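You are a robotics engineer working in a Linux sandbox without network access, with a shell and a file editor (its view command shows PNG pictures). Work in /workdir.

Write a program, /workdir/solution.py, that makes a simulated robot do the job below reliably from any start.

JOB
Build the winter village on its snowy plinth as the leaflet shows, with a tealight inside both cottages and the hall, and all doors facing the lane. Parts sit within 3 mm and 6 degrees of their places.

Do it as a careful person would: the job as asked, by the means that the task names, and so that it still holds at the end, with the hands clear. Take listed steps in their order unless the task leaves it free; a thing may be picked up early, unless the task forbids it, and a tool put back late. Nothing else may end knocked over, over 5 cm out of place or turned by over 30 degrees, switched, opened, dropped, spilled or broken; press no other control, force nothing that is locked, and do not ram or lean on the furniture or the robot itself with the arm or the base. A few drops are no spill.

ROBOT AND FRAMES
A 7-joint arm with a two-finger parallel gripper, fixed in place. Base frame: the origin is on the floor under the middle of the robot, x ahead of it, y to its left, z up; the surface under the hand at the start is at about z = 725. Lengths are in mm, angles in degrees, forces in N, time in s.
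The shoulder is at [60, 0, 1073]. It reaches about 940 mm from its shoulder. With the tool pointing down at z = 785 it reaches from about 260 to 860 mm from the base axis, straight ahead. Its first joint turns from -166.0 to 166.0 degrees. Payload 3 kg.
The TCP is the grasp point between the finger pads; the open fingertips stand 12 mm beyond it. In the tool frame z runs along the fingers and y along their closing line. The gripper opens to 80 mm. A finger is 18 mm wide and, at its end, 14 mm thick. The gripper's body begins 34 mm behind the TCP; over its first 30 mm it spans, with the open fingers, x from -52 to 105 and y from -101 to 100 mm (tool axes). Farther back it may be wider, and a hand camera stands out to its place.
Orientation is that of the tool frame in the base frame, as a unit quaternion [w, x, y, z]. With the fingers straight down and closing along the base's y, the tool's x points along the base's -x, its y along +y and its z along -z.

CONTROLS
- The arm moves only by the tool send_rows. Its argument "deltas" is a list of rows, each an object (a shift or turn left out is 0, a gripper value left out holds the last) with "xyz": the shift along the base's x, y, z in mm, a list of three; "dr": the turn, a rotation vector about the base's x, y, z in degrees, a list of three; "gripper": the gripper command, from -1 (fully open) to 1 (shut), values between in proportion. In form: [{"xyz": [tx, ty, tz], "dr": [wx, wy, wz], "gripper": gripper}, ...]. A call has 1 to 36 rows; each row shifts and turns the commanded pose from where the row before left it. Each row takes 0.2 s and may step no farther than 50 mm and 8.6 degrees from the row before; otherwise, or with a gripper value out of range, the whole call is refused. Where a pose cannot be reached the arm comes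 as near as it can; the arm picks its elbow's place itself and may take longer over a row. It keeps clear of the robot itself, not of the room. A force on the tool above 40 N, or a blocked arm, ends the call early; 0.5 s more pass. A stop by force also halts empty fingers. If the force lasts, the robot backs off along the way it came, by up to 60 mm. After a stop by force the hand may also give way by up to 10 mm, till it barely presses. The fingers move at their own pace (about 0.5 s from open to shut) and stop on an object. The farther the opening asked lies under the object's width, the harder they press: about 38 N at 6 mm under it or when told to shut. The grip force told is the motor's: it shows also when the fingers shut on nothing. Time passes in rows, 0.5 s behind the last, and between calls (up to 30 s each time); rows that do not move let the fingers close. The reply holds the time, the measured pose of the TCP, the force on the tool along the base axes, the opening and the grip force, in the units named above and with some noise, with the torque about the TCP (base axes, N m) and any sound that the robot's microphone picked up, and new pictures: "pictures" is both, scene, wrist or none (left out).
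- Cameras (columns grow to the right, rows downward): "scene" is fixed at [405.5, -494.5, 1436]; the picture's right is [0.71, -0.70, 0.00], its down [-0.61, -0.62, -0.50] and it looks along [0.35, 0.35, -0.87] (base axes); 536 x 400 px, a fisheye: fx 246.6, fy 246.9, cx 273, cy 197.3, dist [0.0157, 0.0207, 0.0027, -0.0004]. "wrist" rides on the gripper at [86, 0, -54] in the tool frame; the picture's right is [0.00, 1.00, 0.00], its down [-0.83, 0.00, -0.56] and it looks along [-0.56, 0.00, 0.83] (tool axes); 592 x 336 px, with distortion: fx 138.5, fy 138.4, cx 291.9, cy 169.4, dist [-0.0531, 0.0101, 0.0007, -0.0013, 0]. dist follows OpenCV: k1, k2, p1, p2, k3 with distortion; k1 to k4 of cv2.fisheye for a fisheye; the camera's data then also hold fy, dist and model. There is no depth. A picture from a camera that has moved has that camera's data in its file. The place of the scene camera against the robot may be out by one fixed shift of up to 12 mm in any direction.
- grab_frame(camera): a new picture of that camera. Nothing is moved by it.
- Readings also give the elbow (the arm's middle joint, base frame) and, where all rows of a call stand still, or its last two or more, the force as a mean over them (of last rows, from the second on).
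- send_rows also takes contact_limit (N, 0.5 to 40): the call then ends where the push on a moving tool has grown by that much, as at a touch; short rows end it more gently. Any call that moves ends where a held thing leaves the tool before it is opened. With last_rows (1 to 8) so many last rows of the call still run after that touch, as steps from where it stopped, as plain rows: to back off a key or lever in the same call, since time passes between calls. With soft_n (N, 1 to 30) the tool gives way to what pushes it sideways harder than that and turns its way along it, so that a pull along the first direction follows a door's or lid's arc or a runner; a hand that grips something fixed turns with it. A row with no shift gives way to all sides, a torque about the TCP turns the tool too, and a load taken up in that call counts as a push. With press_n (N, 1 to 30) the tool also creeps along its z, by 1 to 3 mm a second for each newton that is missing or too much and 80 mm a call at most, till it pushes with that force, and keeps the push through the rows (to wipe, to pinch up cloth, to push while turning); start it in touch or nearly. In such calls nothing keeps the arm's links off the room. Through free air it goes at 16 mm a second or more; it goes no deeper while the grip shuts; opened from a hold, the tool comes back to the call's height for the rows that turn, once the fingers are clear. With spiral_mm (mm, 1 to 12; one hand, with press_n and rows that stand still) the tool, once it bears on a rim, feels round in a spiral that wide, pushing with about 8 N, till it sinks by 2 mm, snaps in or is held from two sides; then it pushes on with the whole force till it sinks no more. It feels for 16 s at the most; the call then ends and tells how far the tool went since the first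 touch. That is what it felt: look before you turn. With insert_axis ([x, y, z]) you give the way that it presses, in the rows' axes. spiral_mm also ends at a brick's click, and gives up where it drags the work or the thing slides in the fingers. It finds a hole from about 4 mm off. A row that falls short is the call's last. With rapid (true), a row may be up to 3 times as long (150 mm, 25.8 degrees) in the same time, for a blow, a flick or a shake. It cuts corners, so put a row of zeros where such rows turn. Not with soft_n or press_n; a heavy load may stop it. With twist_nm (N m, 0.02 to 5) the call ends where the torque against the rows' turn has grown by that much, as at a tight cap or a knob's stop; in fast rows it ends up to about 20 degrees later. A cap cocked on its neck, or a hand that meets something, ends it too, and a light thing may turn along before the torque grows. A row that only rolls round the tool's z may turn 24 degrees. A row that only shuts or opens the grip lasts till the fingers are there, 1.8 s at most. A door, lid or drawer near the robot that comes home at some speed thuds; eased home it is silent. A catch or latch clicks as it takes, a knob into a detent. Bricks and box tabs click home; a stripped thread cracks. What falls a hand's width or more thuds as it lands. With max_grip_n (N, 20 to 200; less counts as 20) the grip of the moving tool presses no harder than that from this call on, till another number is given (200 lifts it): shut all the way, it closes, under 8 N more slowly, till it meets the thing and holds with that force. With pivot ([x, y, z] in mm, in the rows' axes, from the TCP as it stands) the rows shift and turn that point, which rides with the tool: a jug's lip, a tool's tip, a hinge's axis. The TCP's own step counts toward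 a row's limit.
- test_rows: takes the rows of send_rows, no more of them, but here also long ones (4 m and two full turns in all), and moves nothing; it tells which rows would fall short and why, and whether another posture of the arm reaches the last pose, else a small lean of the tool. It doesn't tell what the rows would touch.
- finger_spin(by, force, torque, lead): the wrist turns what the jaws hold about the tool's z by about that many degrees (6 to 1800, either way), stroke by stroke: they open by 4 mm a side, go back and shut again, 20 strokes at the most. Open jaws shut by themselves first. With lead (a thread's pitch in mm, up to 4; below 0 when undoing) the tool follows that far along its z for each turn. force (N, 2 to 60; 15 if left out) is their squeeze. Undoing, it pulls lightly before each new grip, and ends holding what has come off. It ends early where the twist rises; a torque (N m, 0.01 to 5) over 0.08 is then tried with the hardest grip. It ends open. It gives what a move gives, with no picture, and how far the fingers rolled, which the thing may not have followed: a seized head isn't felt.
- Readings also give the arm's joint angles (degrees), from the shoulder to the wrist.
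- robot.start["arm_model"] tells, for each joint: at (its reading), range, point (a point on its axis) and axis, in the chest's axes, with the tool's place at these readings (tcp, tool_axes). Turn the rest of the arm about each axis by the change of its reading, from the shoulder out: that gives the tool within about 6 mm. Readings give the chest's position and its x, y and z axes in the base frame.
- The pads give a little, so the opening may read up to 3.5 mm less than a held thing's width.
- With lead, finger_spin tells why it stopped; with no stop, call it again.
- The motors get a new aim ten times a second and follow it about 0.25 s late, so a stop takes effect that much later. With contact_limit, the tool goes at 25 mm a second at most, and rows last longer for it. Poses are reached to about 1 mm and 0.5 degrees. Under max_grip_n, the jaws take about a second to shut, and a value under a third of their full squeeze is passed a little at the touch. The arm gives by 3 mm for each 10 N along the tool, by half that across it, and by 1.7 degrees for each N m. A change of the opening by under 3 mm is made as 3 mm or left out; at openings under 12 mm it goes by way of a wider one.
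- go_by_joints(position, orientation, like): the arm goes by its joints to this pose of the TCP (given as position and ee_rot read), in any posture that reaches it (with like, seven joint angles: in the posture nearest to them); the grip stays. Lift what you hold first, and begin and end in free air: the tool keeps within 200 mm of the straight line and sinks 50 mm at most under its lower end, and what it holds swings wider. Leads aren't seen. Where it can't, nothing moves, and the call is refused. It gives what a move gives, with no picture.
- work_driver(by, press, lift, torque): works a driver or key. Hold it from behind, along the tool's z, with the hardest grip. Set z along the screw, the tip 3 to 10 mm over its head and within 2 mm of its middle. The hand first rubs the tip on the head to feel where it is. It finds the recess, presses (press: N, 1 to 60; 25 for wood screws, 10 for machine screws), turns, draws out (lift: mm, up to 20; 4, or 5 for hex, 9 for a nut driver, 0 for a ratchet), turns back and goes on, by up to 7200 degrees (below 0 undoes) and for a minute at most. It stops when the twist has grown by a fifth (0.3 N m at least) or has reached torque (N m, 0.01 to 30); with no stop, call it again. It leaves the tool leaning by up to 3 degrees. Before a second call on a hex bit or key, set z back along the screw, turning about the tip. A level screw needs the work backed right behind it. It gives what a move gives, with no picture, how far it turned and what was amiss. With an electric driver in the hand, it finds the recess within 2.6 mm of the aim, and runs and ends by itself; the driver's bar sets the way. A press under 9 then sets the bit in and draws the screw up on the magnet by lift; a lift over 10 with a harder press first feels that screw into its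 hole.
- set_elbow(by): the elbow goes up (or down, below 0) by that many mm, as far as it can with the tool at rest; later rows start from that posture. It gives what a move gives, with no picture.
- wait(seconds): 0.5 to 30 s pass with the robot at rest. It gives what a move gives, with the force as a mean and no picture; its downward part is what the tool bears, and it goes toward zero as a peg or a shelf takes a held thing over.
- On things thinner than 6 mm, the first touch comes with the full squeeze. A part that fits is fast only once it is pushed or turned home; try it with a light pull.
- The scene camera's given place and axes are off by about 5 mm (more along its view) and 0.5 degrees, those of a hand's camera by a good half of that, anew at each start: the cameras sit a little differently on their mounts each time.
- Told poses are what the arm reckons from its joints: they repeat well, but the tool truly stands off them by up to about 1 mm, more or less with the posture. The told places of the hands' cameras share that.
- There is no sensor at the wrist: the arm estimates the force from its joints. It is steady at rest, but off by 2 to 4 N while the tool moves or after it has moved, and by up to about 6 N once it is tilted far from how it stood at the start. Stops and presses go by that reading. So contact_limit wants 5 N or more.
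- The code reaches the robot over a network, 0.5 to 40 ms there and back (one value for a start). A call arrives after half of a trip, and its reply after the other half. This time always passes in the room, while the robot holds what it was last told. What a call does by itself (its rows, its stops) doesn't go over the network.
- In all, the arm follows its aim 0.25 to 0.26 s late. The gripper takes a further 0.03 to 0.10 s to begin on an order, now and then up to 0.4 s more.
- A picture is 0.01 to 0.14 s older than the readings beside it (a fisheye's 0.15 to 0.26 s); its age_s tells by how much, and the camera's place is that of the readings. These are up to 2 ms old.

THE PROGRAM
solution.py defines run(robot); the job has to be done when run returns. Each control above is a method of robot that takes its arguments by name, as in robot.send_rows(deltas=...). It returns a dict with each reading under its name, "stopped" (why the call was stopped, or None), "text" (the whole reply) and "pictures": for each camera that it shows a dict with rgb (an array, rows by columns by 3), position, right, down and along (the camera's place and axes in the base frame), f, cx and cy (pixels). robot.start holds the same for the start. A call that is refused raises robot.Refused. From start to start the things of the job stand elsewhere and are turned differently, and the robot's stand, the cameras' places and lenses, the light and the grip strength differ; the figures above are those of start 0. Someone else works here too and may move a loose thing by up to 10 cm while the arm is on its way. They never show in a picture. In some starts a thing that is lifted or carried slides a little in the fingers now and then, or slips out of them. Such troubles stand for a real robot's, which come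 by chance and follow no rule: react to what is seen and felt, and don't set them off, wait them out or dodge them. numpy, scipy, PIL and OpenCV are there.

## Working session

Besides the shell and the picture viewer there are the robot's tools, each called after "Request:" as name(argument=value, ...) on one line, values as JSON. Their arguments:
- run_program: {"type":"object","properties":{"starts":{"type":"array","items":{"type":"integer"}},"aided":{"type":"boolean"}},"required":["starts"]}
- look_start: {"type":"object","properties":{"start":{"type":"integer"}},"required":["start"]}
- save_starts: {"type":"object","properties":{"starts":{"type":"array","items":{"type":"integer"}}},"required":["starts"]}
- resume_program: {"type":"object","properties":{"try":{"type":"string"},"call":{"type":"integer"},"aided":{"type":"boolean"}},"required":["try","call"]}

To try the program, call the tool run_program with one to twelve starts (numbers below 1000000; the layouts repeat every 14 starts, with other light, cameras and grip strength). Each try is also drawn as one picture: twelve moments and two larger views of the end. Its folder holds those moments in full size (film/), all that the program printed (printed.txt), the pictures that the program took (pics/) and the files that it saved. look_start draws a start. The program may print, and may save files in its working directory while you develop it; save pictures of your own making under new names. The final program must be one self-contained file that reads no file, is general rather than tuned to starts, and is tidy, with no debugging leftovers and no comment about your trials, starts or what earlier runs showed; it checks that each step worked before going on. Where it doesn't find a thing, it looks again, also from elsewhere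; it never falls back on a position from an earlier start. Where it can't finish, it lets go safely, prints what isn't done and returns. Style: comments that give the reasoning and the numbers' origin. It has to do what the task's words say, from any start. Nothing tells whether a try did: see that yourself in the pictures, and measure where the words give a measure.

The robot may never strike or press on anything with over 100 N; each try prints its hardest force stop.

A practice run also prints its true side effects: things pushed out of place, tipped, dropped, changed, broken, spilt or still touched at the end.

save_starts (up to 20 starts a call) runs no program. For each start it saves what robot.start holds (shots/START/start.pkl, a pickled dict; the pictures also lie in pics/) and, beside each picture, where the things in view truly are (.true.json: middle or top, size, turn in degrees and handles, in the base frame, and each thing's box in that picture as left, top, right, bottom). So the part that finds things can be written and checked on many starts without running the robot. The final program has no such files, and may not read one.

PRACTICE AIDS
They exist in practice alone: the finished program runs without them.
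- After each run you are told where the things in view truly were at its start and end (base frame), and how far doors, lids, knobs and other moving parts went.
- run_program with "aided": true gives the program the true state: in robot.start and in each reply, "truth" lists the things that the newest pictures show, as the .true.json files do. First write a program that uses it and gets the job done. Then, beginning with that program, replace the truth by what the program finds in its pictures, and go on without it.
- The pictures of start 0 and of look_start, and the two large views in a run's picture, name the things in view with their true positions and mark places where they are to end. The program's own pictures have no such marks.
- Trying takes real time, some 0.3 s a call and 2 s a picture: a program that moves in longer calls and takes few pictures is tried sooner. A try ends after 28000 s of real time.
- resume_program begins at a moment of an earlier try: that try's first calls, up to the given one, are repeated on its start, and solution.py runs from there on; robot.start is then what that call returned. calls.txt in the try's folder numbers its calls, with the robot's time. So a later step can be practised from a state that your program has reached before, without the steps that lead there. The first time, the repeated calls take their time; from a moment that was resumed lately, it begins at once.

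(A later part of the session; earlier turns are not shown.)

View /workdir/v/a.png

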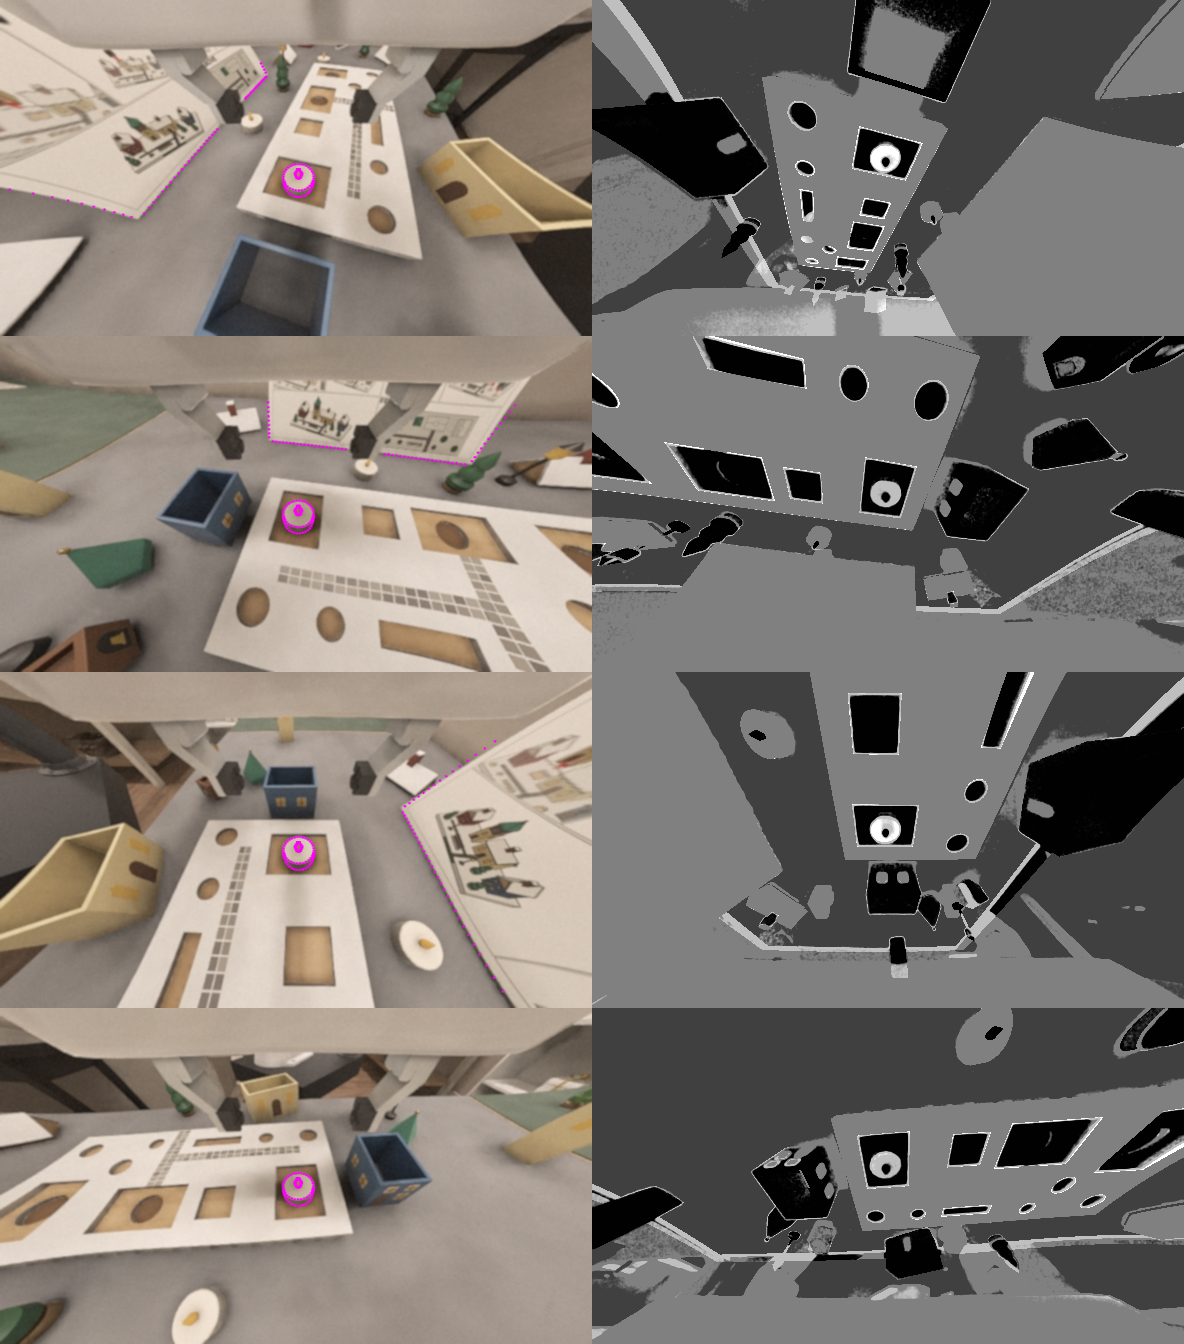

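```bash
cd /workdir && ls && wc -l src/*.py && awk 'length>120' src/*.py | head && cat mk.py
```

```text
bundle.py
chk.py
col.pkl
d1.py
d2.py
debug.txt
dev.py
dims.py
doors.pkl
ev.py
exp_head.py
faces.py
h1.py
kin.py
lf.py
lib.py
log.pkl
mk.py
mont.py
mounts.pkl
o0.txt
o1.txt
o2.txt
pics
runs
shots
sideview.py
solution.py
src
src_v1
src_v2
src_v3
src_v4
src_v5
start0
state.pkl
sub.py
t1.py
t10.py
t11.py
t12.py
t13.py
t14.py
t15.py
t16.py
t17.py
t18.py
t19.py
t2.py
t20.py
t21.py
t22.py
t23.py
t24.py
t25.py
t26.py
t27.py
t28.py
t3.py
t30.py
t31.py
t32.py
t33.py
t34.py
t35.py
t36.py
t37.py
t38.py
t39.py
t4.py
t40.py
t41.py
t42.py
t43.py
t44.py
t45.py
t46.py
t47.py
t48.py
t49.py
t5.py
t50.py
t51.py
t52.py
t53.py
t54.py
t55.py
t56.py
t57.py
t58.py
t59.py
t6.py
t60.py
t61.py
t7.py
t8.py
t9.py
v
x_debug.py
x_drop.py
x_elbow.py
x_grip.py
x_near.py
x_over.py
x_resume.py
x_stat.py
x_survey.py
x_tmp.py
    20 src/00_head.py
   257 src/10_geometry.py
   157 src/20_parts.py
   198 src/30_view.py
   298 src/40_find.py
   169 src/45_seek.py
   177 src/50_arm.py
   496 src/60_plan.py
    60 src/65_hold.py
   364 src/70_scene.py
   317 src/80_job.py
  2513 total
import sys,glob
files=sorted(glob.glob('/workdir/src/*.py'))
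def source(upto='99'): return ''.join(open(f).read() for f in files if f.split('/')[-1][:2]<=upto)
if __name__=='__main__':
    s=source(sys.argv[2] if len(sys.argv)>2 else '99')
    if len(sys.argv)>1 and sys.argv[1]!='-': s+='\n\n'+open(sys.argv[1]).read()
    open('/workdir/solution.py','w').write(s)
```

```bash
cd /workdir && cat src/00_head.py src/45_seek.py
```

```text
"""Builds the winter village on its plinth, step by step as the leaflet shows.

The hand's camera is calibrated on the plinth and the parts are found by colour and outline. Each
part is then measured again from close by, gripped, measured in the hand together with the plinth,
and lowered into its recess, which leaves it 0.8 mm of play a side. A part that has been moved or has
slipped is sought afresh in any pose, and stood up if it lies. At the end the village is looked over.

Lengths are in mm, angles in degrees, and poses are 4 x 4 matrices in the base frame unless said
otherwise.
"""
import collections
import contextlib
import functools
import itertools

import cv2
import numpy as np
from scipy.spatial import ConvexHull
from scipy.spatial.transform import Rotation



# ------------------------------------------------------------------- seeking a part in any pose

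EDGE_WORTH = 6.0        # a millimetre of edge that is found counts like so many mm^2 of colour
CHANCE_EDGE = 0.25      # how well an edge that is not there fits by chance
# The rounds of a search: the size of its steps, the blur of the edges in pixels, and how many poses are kept.
NARROWING = ((6, 2, 30), (5, 2, 30), (4, 2, 24), (3, 1, 20), (3, 1, 16), (2, 1, 12), (2, 1, 10), (1.5, 1, 8),
             (1, 0, 8), (1, 0, 6), (0.6, 0, 6))
PAINTS = ['mat', 'white', 'wood', 'black', None, *HUES]


def shade_of(table, view, paint):
    """How well each pixel has a paint. White in the shade is only as pale as the mat; None is any paint."""
    if paint == 'white':
        return np.maximum(table.colour(view, 'white'), table.colour(view, 'pale') / 2)
    return table.colour(view, paint) if paint else np.full(view.free.shape, 0.5, np.float32)


def expect(table, view, known):
    """For each pixel: how far off the known things are, how well it has their paint, and whether they show an edge."""
    eye, rays = view.pose[:3, 3], view.camera.all_rays @ view.pose[:3, :3].T
    depths = (eye[2] - table.pose[2, 3]) / np.maximum(-rays[:, 2], 1e-3)
    # The table's wooden rim shows round the mat, whose edges are known to about 10 mm.
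    border = np.digitize(table.inside(eye + depths[:, None] * rays), (-35, 10))
    paints = np.array([PAINTS.index(paint) for paint in (None, 'wood', 'mat')])[border]
    plain = np.ones(len(rays), bool)
    for thing in known:
        sight, back = thing.middle - eye, invert(thing.pose)
        near = np.flatnonzero((np.linalg.norm(np.cross(rays, sight), axis=1) < thing.shape.size)
                              & (rays @ sight > -thing.shape.size))
        line = carry(back, eye), rays[near] @ back[:3, :3].T
        for solid in thing.shape.solids:
            enter, leave = solid.span(*line)
            for hollow in thing.shape.hollows:
                first, last = hollow.span(*line)
                enter = np.where((first <= enter) & (enter < last), last, enter)
            hit = (enter < leave) & (enter < depths[near])
            depths[near[hit]], paints[near[hit]] = enter[hit], PAINTS.index(solid.colour)
            # Doors, windows and the leaflet's print make edges too.
            plain[near[hit]] = solid.colour == 'white' and thing.kind is not LEAFLET
    shape = view.free.shape
    lines = np.uint8(~plain | (paints == PAINTS.index('wood'))).reshape(shape)
    ground = carry(invert(table.plinth.pose), eye + depths[:, None] * rays).reshape(*shape, 3)
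    depths, paints = depths.reshape(shape), paints.reshape(shape)
    for outline, paint in [(rim, 'wood') for rim in RECESSES] + [(lane, 'white') for lane in LANES]:
        patch = np.zeros_like(lines)
        view.paint(patch, 0, carry(table.plinth.pose, outline), 1)
        patch = (patch > 0) & (np.abs(ground[..., 2] - RECESS_FLOOR) < 8)
        paints[patch], lines[patch] = PAINTS.index(paint), 1
        depths[patch] += 15
    for thing in known:
        edges = carry(thing.pose, edges_in(view, thing, known)[:, :3])
        for pixel in view.project(edges):
            cv2.circle(lines, tuple(pixel.round().astype(int)), 1, 1, -1)
    usual = sum(shade_of(table, view, paint) * (paints == index) for index, paint in enumerate(PAINTS))
    return depths, usual, cv2.dilate(lines, np.ones((3, 3))) > 0


class Clues:
    """The colours and edges in some views that the known things do not account for, weighed for a kind of part."""

    def __init__(self, table, views, kind, known):
        self.views, self.kind = views, kind
        solids, paints = kind.shape.solids, [None, *kind.colours]
        self.spacing = np.sqrt(sum(solid.hull.area for solid in solids) / 300)
        skins = [solid.skin(self.spacing) for solid in solids]
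        skin = np.vstack([np.c_[rows, np.full(len(rows), paints.index(solid.colour))]
                          for rows, solid in zip(skins, solids)])
        self.skin = skin[kind.shape.distance(skin[:, :3] + skin[:, 3:6]) > 0]
        edges = kind.shape.edges[kind.shape.distance(kind.shape.edges[:, :3]) > -0.1]
        self.stride = len(edges) // 400 + 1
        self.edges = edges[::self.stride]
        self.maps = []
        for view in views:
            depths, usual, lines = expect(table, view, known)
            gains = np.stack([shade_of(table, view, paint) - usual for paint in paints], -1)
            crests = {blur: np.where(lines[..., None], np.float32([CHANCE_EDGE, 0, CHANCE_EDGE]),
                                     cv2.GaussianBlur(view.crests(blur), (0, 0), 0.4 + blur / 2)) for blur in (0, 1, 2)}
            self.maps.append((depths * view.free, gains, crests))

    def terms(self, poses, blur=0):
        """For each pose, summed over the views: colour gained, area shown, area hidden and edge gained."""
        sums = np.zeros((4, len(poses)))
        for view, (depths, gains, crests) in zip(self.views, self.maps):
            into = (invert(view.pose) @ poses).astype(np.float32)
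            eyes = invert(into)[:, :3, 3]

            def facing(rows, column):
                normals = rows[:, column:column + 3]
                return (eyes @ normals.T - (rows[:, :3] * normals).sum(axis=1)) / np.linalg.norm(eyes, axis=1)[:, None]

            def look_up(which, points):
                points = np.einsum('nij,nj->ni', into[which, :3, :3], points.astype(np.float32)) + into[which, :3, 3]
                pixels = view.camera.project(points)
                column, row = (pixels + 0.5).astype(int).clip(0, np.array(depths.shape[::-1]) - 1).T
                return pixels, (row, column), depths[row, column] - np.linalg.norm(points, axis=1)

            slant = facing(self.skin, 3)
            which, spot = np.nonzero(slant > 0)
            _, at, before = look_up(which, self.skin[spot, :3])
            area, shown = slant[which, spot] * self.spacing ** 2, before > -4
            gained, hidden = gains[(*at, self.skin[spot, 6].astype(int))] * shown, ~shown & (depths[at] > 0)
            for row, values in enumerate((gained, shown, hidden)):
                sums[row] += np.bincount(which, area * values, len(poses))
            left, right = facing(self.edges, 6), facing(self.edges, 9)
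            sharp = (self.edges[:, 6:9] * self.edges[:, 9:]).sum(axis=1) < 0.85
            which, spot = np.nonzero((left * right < 0) | (sharp & (left > 0) & (not self.kind.shape.dark)))
            pixels, at, before = look_up(which, self.edges[spot, :3])
            x, y = unit(look_up(which, self.edges[spot, :3] + self.edges[spot, 3:6])[0] - pixels).T
            found = (crests[blur][at] * np.c_[y * y, -2 * x * y, x * x]).sum(axis=1)
            length = self.stride * self.kind.shape.spacing * (before > -4)
            sums[3] += np.bincount(which, length * (found - CHANCE_EDGE), len(poses))
        return sums

    def scores(self, poses, blur=0):
        """How much of the clues each pose accounts for. What it would hide behind other things counts against it."""
        batches = np.array_split(poses, len(poses) // 1000 + 1)
        colour, _, hidden, edge = np.hstack([self.terms(batch, blur) for batch in batches])
        return colour - 0.2 * hidden + EDGE_WORTH * edge

    def colour_gain(self, pose):
        """From -1 where the pose shows just what is known, to 1 where it shows the part's colours."""
        colour, area, *_ = self.terms(pose[None])[:, 0]
        return colour / max(area, 1)

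    def lying_at(self, spots, chance):
        """Random poses in which the part lies on a face of its hull, with its middle over spots."""
        shape = self.kind.shape
        normals = Solid(shape.corners).skin(4)[:, 3:]
        downs = np.where(chance.random((len(spots), 1)) < 0.2, (0, 0, -1), chance.choice(normals, len(spots)))
        poses = np.tile(np.eye(4), (len(spots), 1, 1))
        angles = np.c_[chance.uniform(0, 2 * np.pi, len(spots)), np.arccos(-downs[:, 2].clip(-1, 1)),
                       -np.arctan2(downs[:, 1], downs[:, 0])]
        poses[:, :3, :3] = Rotation.from_euler('ZYZ', angles).as_matrix()
        poses[:, :2, 3] = spots[:, :2] - (poses[:, :3, :3] @ shape.middle)[:, :2]
        poses[:, 2, 3] = spots[:, 2] - (poses[:, 2, :3] @ shape.corners.T).min(axis=1)
        return poses

    def distinct(self, poses, scores, count):
        """The best of the poses that differ from all better ones by more than the part's symmetry."""
        order, chosen = np.argsort(-scores)[:30 * count], []
        middles = carry_all(poses, self.kind.shape.middle[None])[:, 0]
        for index in order:
            same = np.linalg.norm(middles[chosen] - middles[index], axis=1) < 12
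            same &= poses[chosen, :3, 2] @ poses[index, :3, 2] > 0.9
            if self.kind.period:
                along = np.abs(poses[chosen, :3, 0] @ poses[index, :3, 0])
                same &= (along > 0.9) | ((along < 0.43) & (self.kind.period == 90))
            if not same.any() and len(chosen) < count:
                chosen.append(index)
        return poses[chosen]

    def seek(self, spots, guesses, chance):
        """The likeliest poses, the best first: many are tried over spots, and the better ones are varied ever less."""
        centre = frame(self.kind.shape.middle)
        poses = self.lying_at(spots, chance)
        best = np.argsort(-self.scores(poses, 2))[:60]
        nearby = np.repeat(spots[best], 60, axis=0)
        poses = np.r_[poses[best], self.lying_at(nearby + chance.normal(0, (8, 8, 0), nearby.shape), chance)]
        poses = np.r_[self.distinct(poses, self.scores(poses, 2), 30), guesses]
        for size, blur, count in NARROWING:
            steps = chance.normal(0, size, (60, 6)) * (1, 1, 0.6, 2.5, 2.5, 2.5)
            # Most parts lie flat, so many steps keep to the level. The first step is none.
            steps[:24, 2:5] = steps[0] = 0
            varied = np.array([nudge(pose @ centre, steps) for pose in poses]) @ invert(centre)
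            scores = self.scores(varied.reshape(-1, 4, 4), blur).reshape(len(poses), -1)
            poses = self.distinct(varied[np.arange(len(poses)), scores.argmax(axis=1)], scores.max(axis=1), count)
        return poses
```

```bash
cd /workdir && python mk.py - && rm -rf src_v6 && cp -r src src_v6 && python -c "import solution" && tail -5 solution.py && cat src/10_geometry.py src/20_parts.py
```

```text
def run(robot):
    undone = Builder(robot).build()
    for name, reason in undone.items():
        print(f'Not done: {name} ({reason}).')

# ---------------------------------------------------------------------------------- geometry

def frame(position=(0, 0, 0), yaw=0.0, pitch=0.0):
    """The pose at a position, turned about z and then about its own y."""
    pose = np.eye(4)
    pose[:3, :3] = Rotation.from_euler('ZY', [yaw, pitch], degrees=True).as_matrix()
    pose[:3, 3] = position
    return pose


def tool_frame(position=(0, 0, 0), yaw=0.0, lean=0.0):
    """A pose of the TCP. The camera faces towards yaw; lean swings the fingers that way."""
    return frame(position, yaw, 180 - lean)


def carry(pose, points):
    return np.asarray(points, float) @ pose[:3, :3].T + pose[:3, 3]


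def carry_all(poses, points):
    """The points as each of many poses carries them."""
    return points @ poses[:, :3, :3].swapaxes(1, 2) + poses[:, None, :3, 3]


def invert(pose):
    return np.linalg.inv(pose)


def nudge(pose, step):
    """The pose shifted by step[:3] and turned about its origin by the rotation vector step[3:].

    Many steps give many poses.
    """
    moved = np.broadcast_to(pose, (*step.shape[:-1], 4, 4)).copy()
    moved[..., :3, 3] += step[..., :3]
    if step.shape[-1] > 3:
        moved[..., :3, :3] = Rotation.from_rotvec(step[..., 3:], degrees=True).as_matrix() @ pose[..., :3, :3]
    return moved


def step_between(start, end):
    """The step for which nudge(start, step) is end."""
    turn = Rotation.from_matrix(end[:3, :3] @ start[:3, :3].T).as_rotvec(degrees=True)
    return np.r_[end[:3, 3] - start[:3, 3], turn]


def raised(pose, height):
    return nudge(pose, np.array([0.0, 0.0, height]))


def backed(tool, distance):
    """The tool drawn back along its fingers."""
    return nudge(tool, -distance * tool[:3, 2])


def yaw_of(pose):
    """The turn about z, read from the y axis, which stays level when the tool leans."""
    return np.degrees(np.arctan2(-pose[0, 1], pose[1, 1]))


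def tilt_of(pose):
    return np.degrees(np.arccos(np.clip(pose[2, 2], -1, 1)))


def wrap(angle):
    return (angle + 180) % 360 - 180


def unit(vectors):
    return vectors / np.maximum(np.linalg.norm(vectors, axis=-1, keepdims=True), 1e-9)


def ramp(values, start, end):
    return np.clip((values - start) / (end - start), 0, 1)


def box(width, depth, bottom, top, x=0.0, y=0.0):
    return np.array([[x + i * width / 2, y + j * depth / 2, z]
                     for i in (-1, 1) for j in (-1, 1) for z in (bottom, top)])


def ring(diameter, z, x=0.0, y=0.0, corners=32):
    angles = np.arange(corners) * 2 * np.pi / corners
    return np.c_[x + diameter / 2 * np.cos(angles), y + diameter / 2 * np.sin(angles),
                 np.full(corners, z)]


def rectangle(width, depth, z, x=0.0, y=0.0):
    return np.array([[x + i * width / 2, y + j * depth / 2, z]
                     for i, j in ((1, 1), (-1, 1), (-1, -1), (1, -1))])


def lathe(*profile):
    """The corners of a turned solid, from (diameter, height) pairs."""
    return np.vstack([ring(diameter, z) for diameter, z in profile])


def prism(section, length, axis):
    """The corners of a solid with the given (across, z) section that runs along x or y."""
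    corners = np.array([[end, across, z] for across, z in section for end in (-length / 2, length / 2)])
    return corners if axis == 'x' else corners[:, [1, 0, 2]]


def edge_samples(start, end, left, right, spacing):
    """Rows of point, direction and the two faces' normals along an edge, clear of its corners."""
    length = np.linalg.norm(end - start)
    count = max(1, int(length / spacing) - 1)
    along = (np.arange(count) + 1) / (count + 1)
    points = start + along[:, None] * (end - start)
    return np.c_[points, np.tile(np.r_[(end - start) / length, left, right], (count, 1))]


class Solid:
    """A convex piece of a thing, in one colour."""

    def __init__(self, corners, colour=None):
        self.hull = ConvexHull(corners)
        self.corners = self.hull.points[self.hull.vertices]
        self.planes = np.unique(self.hull.equations.round(4), axis=0)
        self.colour = colour

    @property
    def centroid(self):
        apex = self.corners.mean(axis=0)
        triangles = self.hull.points[self.hull.simplices] - apex
        return apex + np.average(triangles.sum(axis=1) / 4, axis=0, weights=np.abs(np.linalg.det(triangles)))

    def edges(self, spacing):
        normals, rows = self.hull.equations[:, :3], []
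        for face, neighbours in enumerate(self.hull.neighbors):
            for corner, other in enumerate(neighbours):
                if other > face and normals[face] @ normals[other] < 0.9999:
                    ends = self.hull.points[np.delete(self.hull.simplices[face], corner)]
                    rows.append(edge_samples(*ends, normals[face], normals[other], spacing))
        return np.vstack(rows)

    def skin(self, spacing):
        """Rows of point and normal, strewn evenly over the surface."""
        triangles = self.hull.points[self.hull.simplices]
        areas = np.linalg.norm(np.cross(*(triangles[:, 1:] - triangles[:, :1]).swapaxes(0, 1)), axis=1) / 2
        count = np.arange(int(areas.sum() / spacing ** 2) + 1)
        faces = np.searchsorted(areas.cumsum() / areas.sum(), (count + 0.5) / len(count))
        # Steps of irrational length fill a square without clumps; it is folded onto the triangle.
        spots = np.sort(count[:, None] * (0.7549, 0.5698) % 1, axis=1)
        shares = np.diff(spots, prepend=0, append=1, axis=1)
        return np.c_[(shares[:, :, None] * triangles[faces]).sum(axis=1), self.hull.equations[faces, :3]]

    def distance(self, points):
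        """How far points lie outside (a little short of the truth beyond edges and corners)."""
        return (points @ self.planes[:, :3].T + self.planes[:, 3]).max(axis=-1)

    def span(self, starts, ways, grow=0):
        """The least and greatest t for which start + t * way lies in the solid, grown by so much."""
        depth = starts @ self.planes[:, :3].T + self.planes[:, 3] - grow
        rate = ways @ self.planes[:, :3].T
        crossing = -depth / np.where(np.abs(rate) < 1e-9, 1e-9, rate)
        return np.where(rate <= -1e-9, crossing, 0).max(axis=1), np.where(rate > -1e-9, crossing, np.inf).min(axis=1)

    def hides(self, points, eye, grow):
        """Whether the solid, grown by so much, lies on the lines of sight from eye to points."""
        enter, leave = self.span(points, eye - points, grow)
        return enter < leave.clip(None, 1)


class Shape:
    """Solids with hollows for the fingers, and rims round openings (anticlockwise from outside)."""

    def __init__(self, solids, rims=(), hollows=(), spacing=2.0, dark=False):
        self.solids = [Solid(corners, colour) for colour, corners in solids]
        self.hollows = [Solid(corners) for corners in hollows]
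        self.rims, self.dark, self.spacing = rims, dark, spacing
        self.corners = np.vstack([solid.corners for solid in self.solids])
        self.low, self.high = self.corners.min(axis=0), self.corners.max(axis=0)
        self.middle = (self.low + self.high) / 2
        self.size = np.linalg.norm(self.corners - self.middle, axis=1).max()
        rows = [solid.edges(spacing) for solid in self.solids]
        for rim in rims:
            out = unit(np.cross(rim[1] - rim[0], rim[2] - rim[1]))
            for start, end in zip(rim, np.roll(rim, -1, axis=0)):
                rows.append(edge_samples(start, end, out, unit(np.cross(out, end - start)), spacing))
        self.edges = np.vstack(rows)
        self.outline = np.vstack([self.corners, self.edges[:, :3]])

    def distance(self, points):
        return np.min([solid.distance(points) for solid in self.solids], axis=0)

    def clearance(self, points):
        """Like distance, but hollows count as outside."""
        return np.max([self.distance(points)] + [-hollow.distance(points) for hollow in self.hollows], axis=0)

    def hides(self, points, eye, grow):
        return np.any([solid.hides(points, eye, grow) for solid in self.solids], axis=0)

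    @functools.cache
    def cloud(self, spacing):
        """Points all over the shape, its edges and corners included, about so far apart."""
        points = np.vstack([self.outline] + [solid.skin(spacing / 2)[:, :3] for solid in self.solids])
        return points[np.unique((points / spacing).round(), axis=0, return_index=True)[1]]

    def seen_edges(self, eye):
        """The edge samples that show from eye: outlines and sharp creases that nothing covers."""
        sight = unit(eye - self.edges[:, :3])
        left, right = ((self.edges[:, i:i + 3] * sight).sum(axis=1) for i in (6, 9))
        sharp = (self.edges[:, 6:9] * self.edges[:, 9:]).sum(axis=1) < 0.85
        edges = self.edges[(np.maximum(left, right) > 0) & (sharp | (left * right < 0))]
        edges = edges[~self.hides(edges[:, :3], eye, -0.1)]
        if self.dark:
            # On a dark thing, an edge with more of the thing behind it does not show.
            edges = edges[~self.hides(edges[:, :3], 2 * edges[:, :3] - eye, -0.1)]
        return edges


class Thing:
    """A shape where it is believed to be; kind tells more of a part."""

    def __init__(self, kind, pose):
        self.kind, self.shape, self.pose = kind, getattr(kind, 'shape', kind), pose

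    @property
    def middle(self):
        return carry(self.pose, self.shape.middle)

    @property
    def corners(self):
        return carry(self.pose, self.shape.corners)

    @property
    def top(self):
        return self.corners[:, 2].max()

    @property
    def bottom(self):
        return self.corners[:, 2].min()

    def distance_to(self, point):
        """Over the table, from the thing's middle."""
        return np.linalg.norm(self.middle[:2] - point[:2])

    def hides(self, points, eye, grow=0):
        back = invert(self.pose)
        return self.shape.hides(carry(back, points), carry(back, eye), grow)

    def depth_in(self, other):
        """How deep the thing reaches into another one's outline."""
        return -other.shape.distance(carry(invert(other.pose) @ self.pose, self.shape.outline)).min()

    def gap_to(self, other, limit):
        """The least distance to another thing (below 0 where they overlap), or limit if it is more."""
        if np.linalg.norm(self.middle - other.middle) < self.shape.size + other.shape.size + limit:
            into = invert(other.pose) @ self.pose
            for shape, points in ((other.shape, carry(into, self.shape.outline)),
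                                  (self.shape, carry(invert(into), other.shape.corners))):
                near = points[((points > shape.low - abs(limit)) & (points < shape.high + abs(limit))).all(axis=1)]
                if len(near):
                    limit = min(limit, shape.clearance(near).min())
        return limit


# ---------------------------------------------------------------------------- the hand and kit

FULL_GAP = 80.0
CAMERA_PLACE = (86, 0, -54)
TABLE = 725.0           # as told; the plinth's pictures refine it
# Kept from each joint's end for the corrections that follow a plan. The elbow needs little, since
# the arm can swing it aside.
JOINT_RESERVE = np.array([8, 8, 8, 2, 8, 5, 6])


@functools.cache
def fingers(gap):
    """The pads (told: 18 x 14, ending 12 beyond the TCP) and the shanks that flare behind them."""
    solids = []
    for side in (-1, 1):
        solids.append(box(18, 14, -10, 12, y=side * (gap / 2 + 7)))
        solids.append(np.vstack([rectangle(18, 12, -9, y=side * (gap / 2 + 9)),
                                 rectangle(22, 24, -35, y=side * (gap / 2 + 18))]))
    return Shape([(None, solid) for solid in solids], spacing=3)


@functools.cache
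def hand_outline(gap):
    """What the hand covers in its own pictures."""
    return Shape([(None, box(60, 202, -100, -35))] + [(None, s.corners) for s in fingers(gap).solids], spacing=50)


# The told extents of the gripper's body, split into the pieces that the scene camera shows.
HAND_BODY = Shape([(None, corners) for corners in (
    np.vstack([rectangle(46, 202, -34), rectangle(64, 204, -100)]),      # palm
    box(30, 48, -100, -42, x=-38),                                       # box at its back
    box(36, 34, -86, -44, x=90),                                         # camera
    box(90, 16, -112, -72, x=45),                                        # camera's stalk
    box(110, 204, -165, -100), box(130, 130, -280, -165))], spacing=5)   # wrist

# Two opposite faces to pinch: the tool's yaws on the part, the width between the faces, how far
# they run to either side of the middle (0 on turned parts), their bottom and top, and how far they
# lie off the part's middle along the closing line.
Faces = collections.namedtuple('Faces', 'yaws width run bottom top aside', defaults=[0])
# Spots (x, z) on a front wall's marks and beside them, and the weights of log red, green and blue
# by which the marks stand out by about 1.
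Front = collections.namedtuple('Front', 'marks plain weights')
ACROSS_X, ACROSS_Y, ANY_SIDE, ALL_ROUND = (90, 270), (0, 180), range(0, 360, 90), range(0, 360, 15)


class Kind:
    """A sort of part, measured from pictures. Its origin is the middle of its foot.

    period is the turn after which its outline repeats (0: round), depth how far its foot ends under
    the top that it is set into, and tips the least and greatest height of the fingertips on it.
    front tells the wall with the door, which looks along -y, and sag how much farther than other
    parts it can slide without falling.
    """

    def __init__(self, name, solids, rims=(), period=0, faces=(), depth=7.0, tips=(9, 90), front=None, sag=0, **looks):
        self.name, self.period, self.faces, self.front = name, period, faces, front
        self.depth, self.tips, self.sag = depth, tips, sag
        self.shape = Shape(solids, rims, **looks)
        self.centroid = np.average([solid.centroid for solid in self.shape.solids], axis=0,
                                   weights=[solid.hull.volume for solid in self.shape.solids])
        self.colours = sorted({solid.colour for solid in self.shape.solids} - {None})

    def footprint(self, colour):
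        """The outline from above of the pieces in one colour, and the heights at which it holds."""
        corners = np.vstack([solid.corners for solid in self.shape.solids if solid.colour == colour])
        reach = np.linalg.norm(corners[:, :2], axis=1)
        widest = corners[reach > reach.max() - 0.7, 2]
        heights = (widest.min() + 2, widest.max() - 2) if np.ptp(widest) > 30 else (widest.mean(),)
        return corners[ConvexHull(corners[:, :2]).vertices], heights


def walls(name, colour, width, depth, faces, front):
    """An open box, 62 high, with walls of 4."""
    rims = [rectangle(width - 8, depth - 8, 62), rectangle(width - 8, depth - 8, 0)[::-1]]
    return Kind(name, [(colour, box(width, depth, 0, 62))], rims, 180, faces, front=front,
                hollows=[box(width - 8, depth - 8, -50, 112)])


def cottage(colour, weights):
    # The brown door hardly shows on red, but only the front has windows in a gable wall.
    return walls(f'{colour} cottage', colour, 58, 76,
                 [Faces(ACROSS_X, 58, 38, 0, 62), Faces(ACROSS_Y, 76, 29, 0, 62)],
                 Front([(-12, 48), (12, 48), (12, 28)], [(-12, 59), (0, 58), (12, 59), (12, 10), (0, 10)], weights))


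def roof(name, length, ridge, axis):
    """Two slopes on a spigot that fits the walls; it is taken by its chimney, whose cap may catch a slip."""
    spigot = (length - 15.6, 48.4) if axis == 'x' else (48.4, length - 15.6)
    top = ridge + 18
    return Kind(name, [('white', prism([(0, ridge), (-32, 8.5), (32, 8.5), (-31, 7), (31, 7)], length, axis)),
                       ('brown', box(16, 16, ridge - 10, top - 2)), ('white', box(16.5, 16.5, top - 2, top)),
                       (None, box(*spigot, 0, 7.5))],
                period=180, faces=[Faces(ANY_SIDE, 16, 8, ridge - 8, top)], sag=12)


CHURCH_DOOR = Front(*([(x, z) for x in (-out, out) for z in (11, 16, 21)] for out in (3, 15)), (0, -0.5, 0))
SOCKET = 27.6
# A tealight is low, so the fingertips go with it into the house's recess, 5 over its foot.
TEALIGHT = Kind('tealight', [('white', lathe((38, 0), (38, 20))), ('amber', lathe((5.5, 20), (8, 26), (1, 36)))],
                faces=[Faces(ALL_ROUND, 38, 0, 0, 20)], depth=12.0, tips=(7, 15))
RED, BLUE = cottage('red', (0, 0.7, 0)), cottage('blue', (0, 1.1, -0.8))
# The hall is longer than the hand opens; endwise it can be taken by one wall only.
HALL = walls('hall', 'cream', 100, 58, [Faces(ACROSS_Y, 58, 50, 0, 62), Faces(ACROSS_X, 4, 25, 0, 62, 48),
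                                        Faces(ACROSS_X, 4, 25, 0, 62, -48)], CHURCH_DOOR)
SHORT_ROOF, LONG_ROOF = roof('short roof', 82, 41, 'y'), roof('long roof', 106, 43, 'x')
TOWER = Kind('tower', [('cream', box(42, 42, 0, 88))], [rectangle(SOCKET, SOCKET, 88)], 90,
             [Faces(ANY_SIDE, 42, 21, 0, 88)], front=CHURCH_DOOR)
BELFRY = Kind('belfry', [('brown', box(38, 38, 7, 39)), (None, box(26, 26, 0, 7.5))],
              [rectangle(SOCKET, SOCKET, 39)], 90, [Faces(ANY_SIDE, 38, 19, 7, 39)])
# The spire is wider than the belfry, so the fingertips may reach down past its skirt.
SPIRE = Kind('spire', [('teal', np.vstack([box(41, 41, 7, 18), rectangle(5, 5, 59)])), (None, box(26, 26, 0, 7.5)),
                       ('amber', lathe((2, 60), (5.4, 62), (5.4, 63.5), (2, 65.4)))],
             period=90, faces=[Faces(ANY_SIDE, 41, 20, 7, 18)], tips=(2.5, 12))
# At other heights the rim of the lamp's cap meets a groove in the pads and may stay caught in it.
LAMP = Kind('lamp', [('black', lathe((24, 0), (24, 7), (6, 10))), ('black', lathe((5, 8), (5, 56))),
                     ('amber', lathe((15, 55), (15, 66.5))), ('black', lathe((17, 66.5), (17, 67.2), (1, 76)))],
            faces=[Faces(ALL_ROUND, 17, 0, 55, 67)], tips=(53, 53))
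FIR = Kind('fir', [('brown', lathe((30, 0), (30, 9))), ('green', lathe((36, 11), (36, 21), (18, 31))),
                   ('green', lathe((28, 31.5), (28, 39), (13.5, 50))), ('green', lathe((20, 50), (20, 58), (0, 76)))],
           faces=[Faces(ALL_ROUND, 20, 0, 50, 58)], tips=(44, 52), dark=True)
# Only a hand that lies along the fence has room in front of the church, so it is pinched endwise.
FENCE = Kind('fence', [('white', box(80, 18, 0, 7)), ('brown', box(75, 4, 7, 37))],
             period=180, faces=[Faces(ACROSS_X, 75, 2, 10, 33), Faces(ACROSS_Y, 4, 37, 10, 33)])

# The leaflet's steps 2 to 8: each part, its x and y on the plinth, and the step it stands on, if
# any. The lane lies on the plinth's -y side, so no part is turned against the plinth.
Step = collections.namedtuple('Step', 'name kind x y on', defaults=[None])
STEPS = [
    Step("red cottage's tealight", TEALIGHT, -165, 40), Step("hall's tealight", TEALIGHT, 34, 50),
    Step("blue cottage's tealight", TEALIGHT, 168, 40),
    Step('red cottage', RED, -165, 40), Step('hall', HALL, 34, 50), Step('blue cottage', BLUE, 168, 40),
    Step("red cottage's roof", SHORT_ROOF, -165, 40, 'red cottage'), Step("hall's roof", LONG_ROOF, 34, 50, 'hall'),
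    Step("blue cottage's roof", SHORT_ROOF, 168, 40, 'blue cottage'),
    Step('tower', TOWER, -62, 50), Step('belfry', BELFRY, -62, 50, 'tower'), Step('spire', SPIRE, -62, 50, 'belfry'),
    Step('fence', FENCE, -35, -62), Step('left lamp', LAMP, -118, -62), Step('right lamp', LAMP, 75, -68),
    Step('left fir', FIR, -190, -62), Step('middle fir', FIR, 108, -20), Step('right fir', FIR, 185, -62)]
STEP_NAMED = {step.name: step for step in STEPS}
PLINTH_TOP, RECESS_FLOOR, WELL_FLOOR, PLAY = 22.0, 15.0, 10.0, 0.8


def recess(step):
    """The rim of the recess that takes a step's part: its foot, with the play all round."""
    width, depth = np.ptp(step.kind.shape.solids[0].corners[:, :2], axis=0) + 2 * PLAY
    if step.kind.period:
        return rectangle(width, depth, PLINTH_TOP, step.x, step.y)
    return ring(width, PLINTH_TOP, step.x, step.y, corners=24)


RECESSES = [recess(step) for step in STEPS if step.on is None and step.kind is not TEALIGHT]
LANES = [rectangle(198, 18, PLINTH_TOP, -75, -30.5), rectangle(24, 120, PLINTH_TOP, 34, -40)]
PLINTH = Kind('plinth', [('white', box(440, 200, 0, PLINTH_TOP))], RECESSES, period=360, spacing=4.0,
              hollows=[np.vstack([rim + (0, 0, RECESS_FLOOR - PLINTH_TOP), rim + (0, 0, 50)]) for rim in RECESSES[:3]])
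# An A3 card that stands like a tent; its printed side looks along -y.
LEAFLET = Kind('leaflet', [('white', prism([(-98, 0), (97, 0), (22, 278), (25, 278)], 420, 'x'))],
               period=360, spacing=8.0)
```

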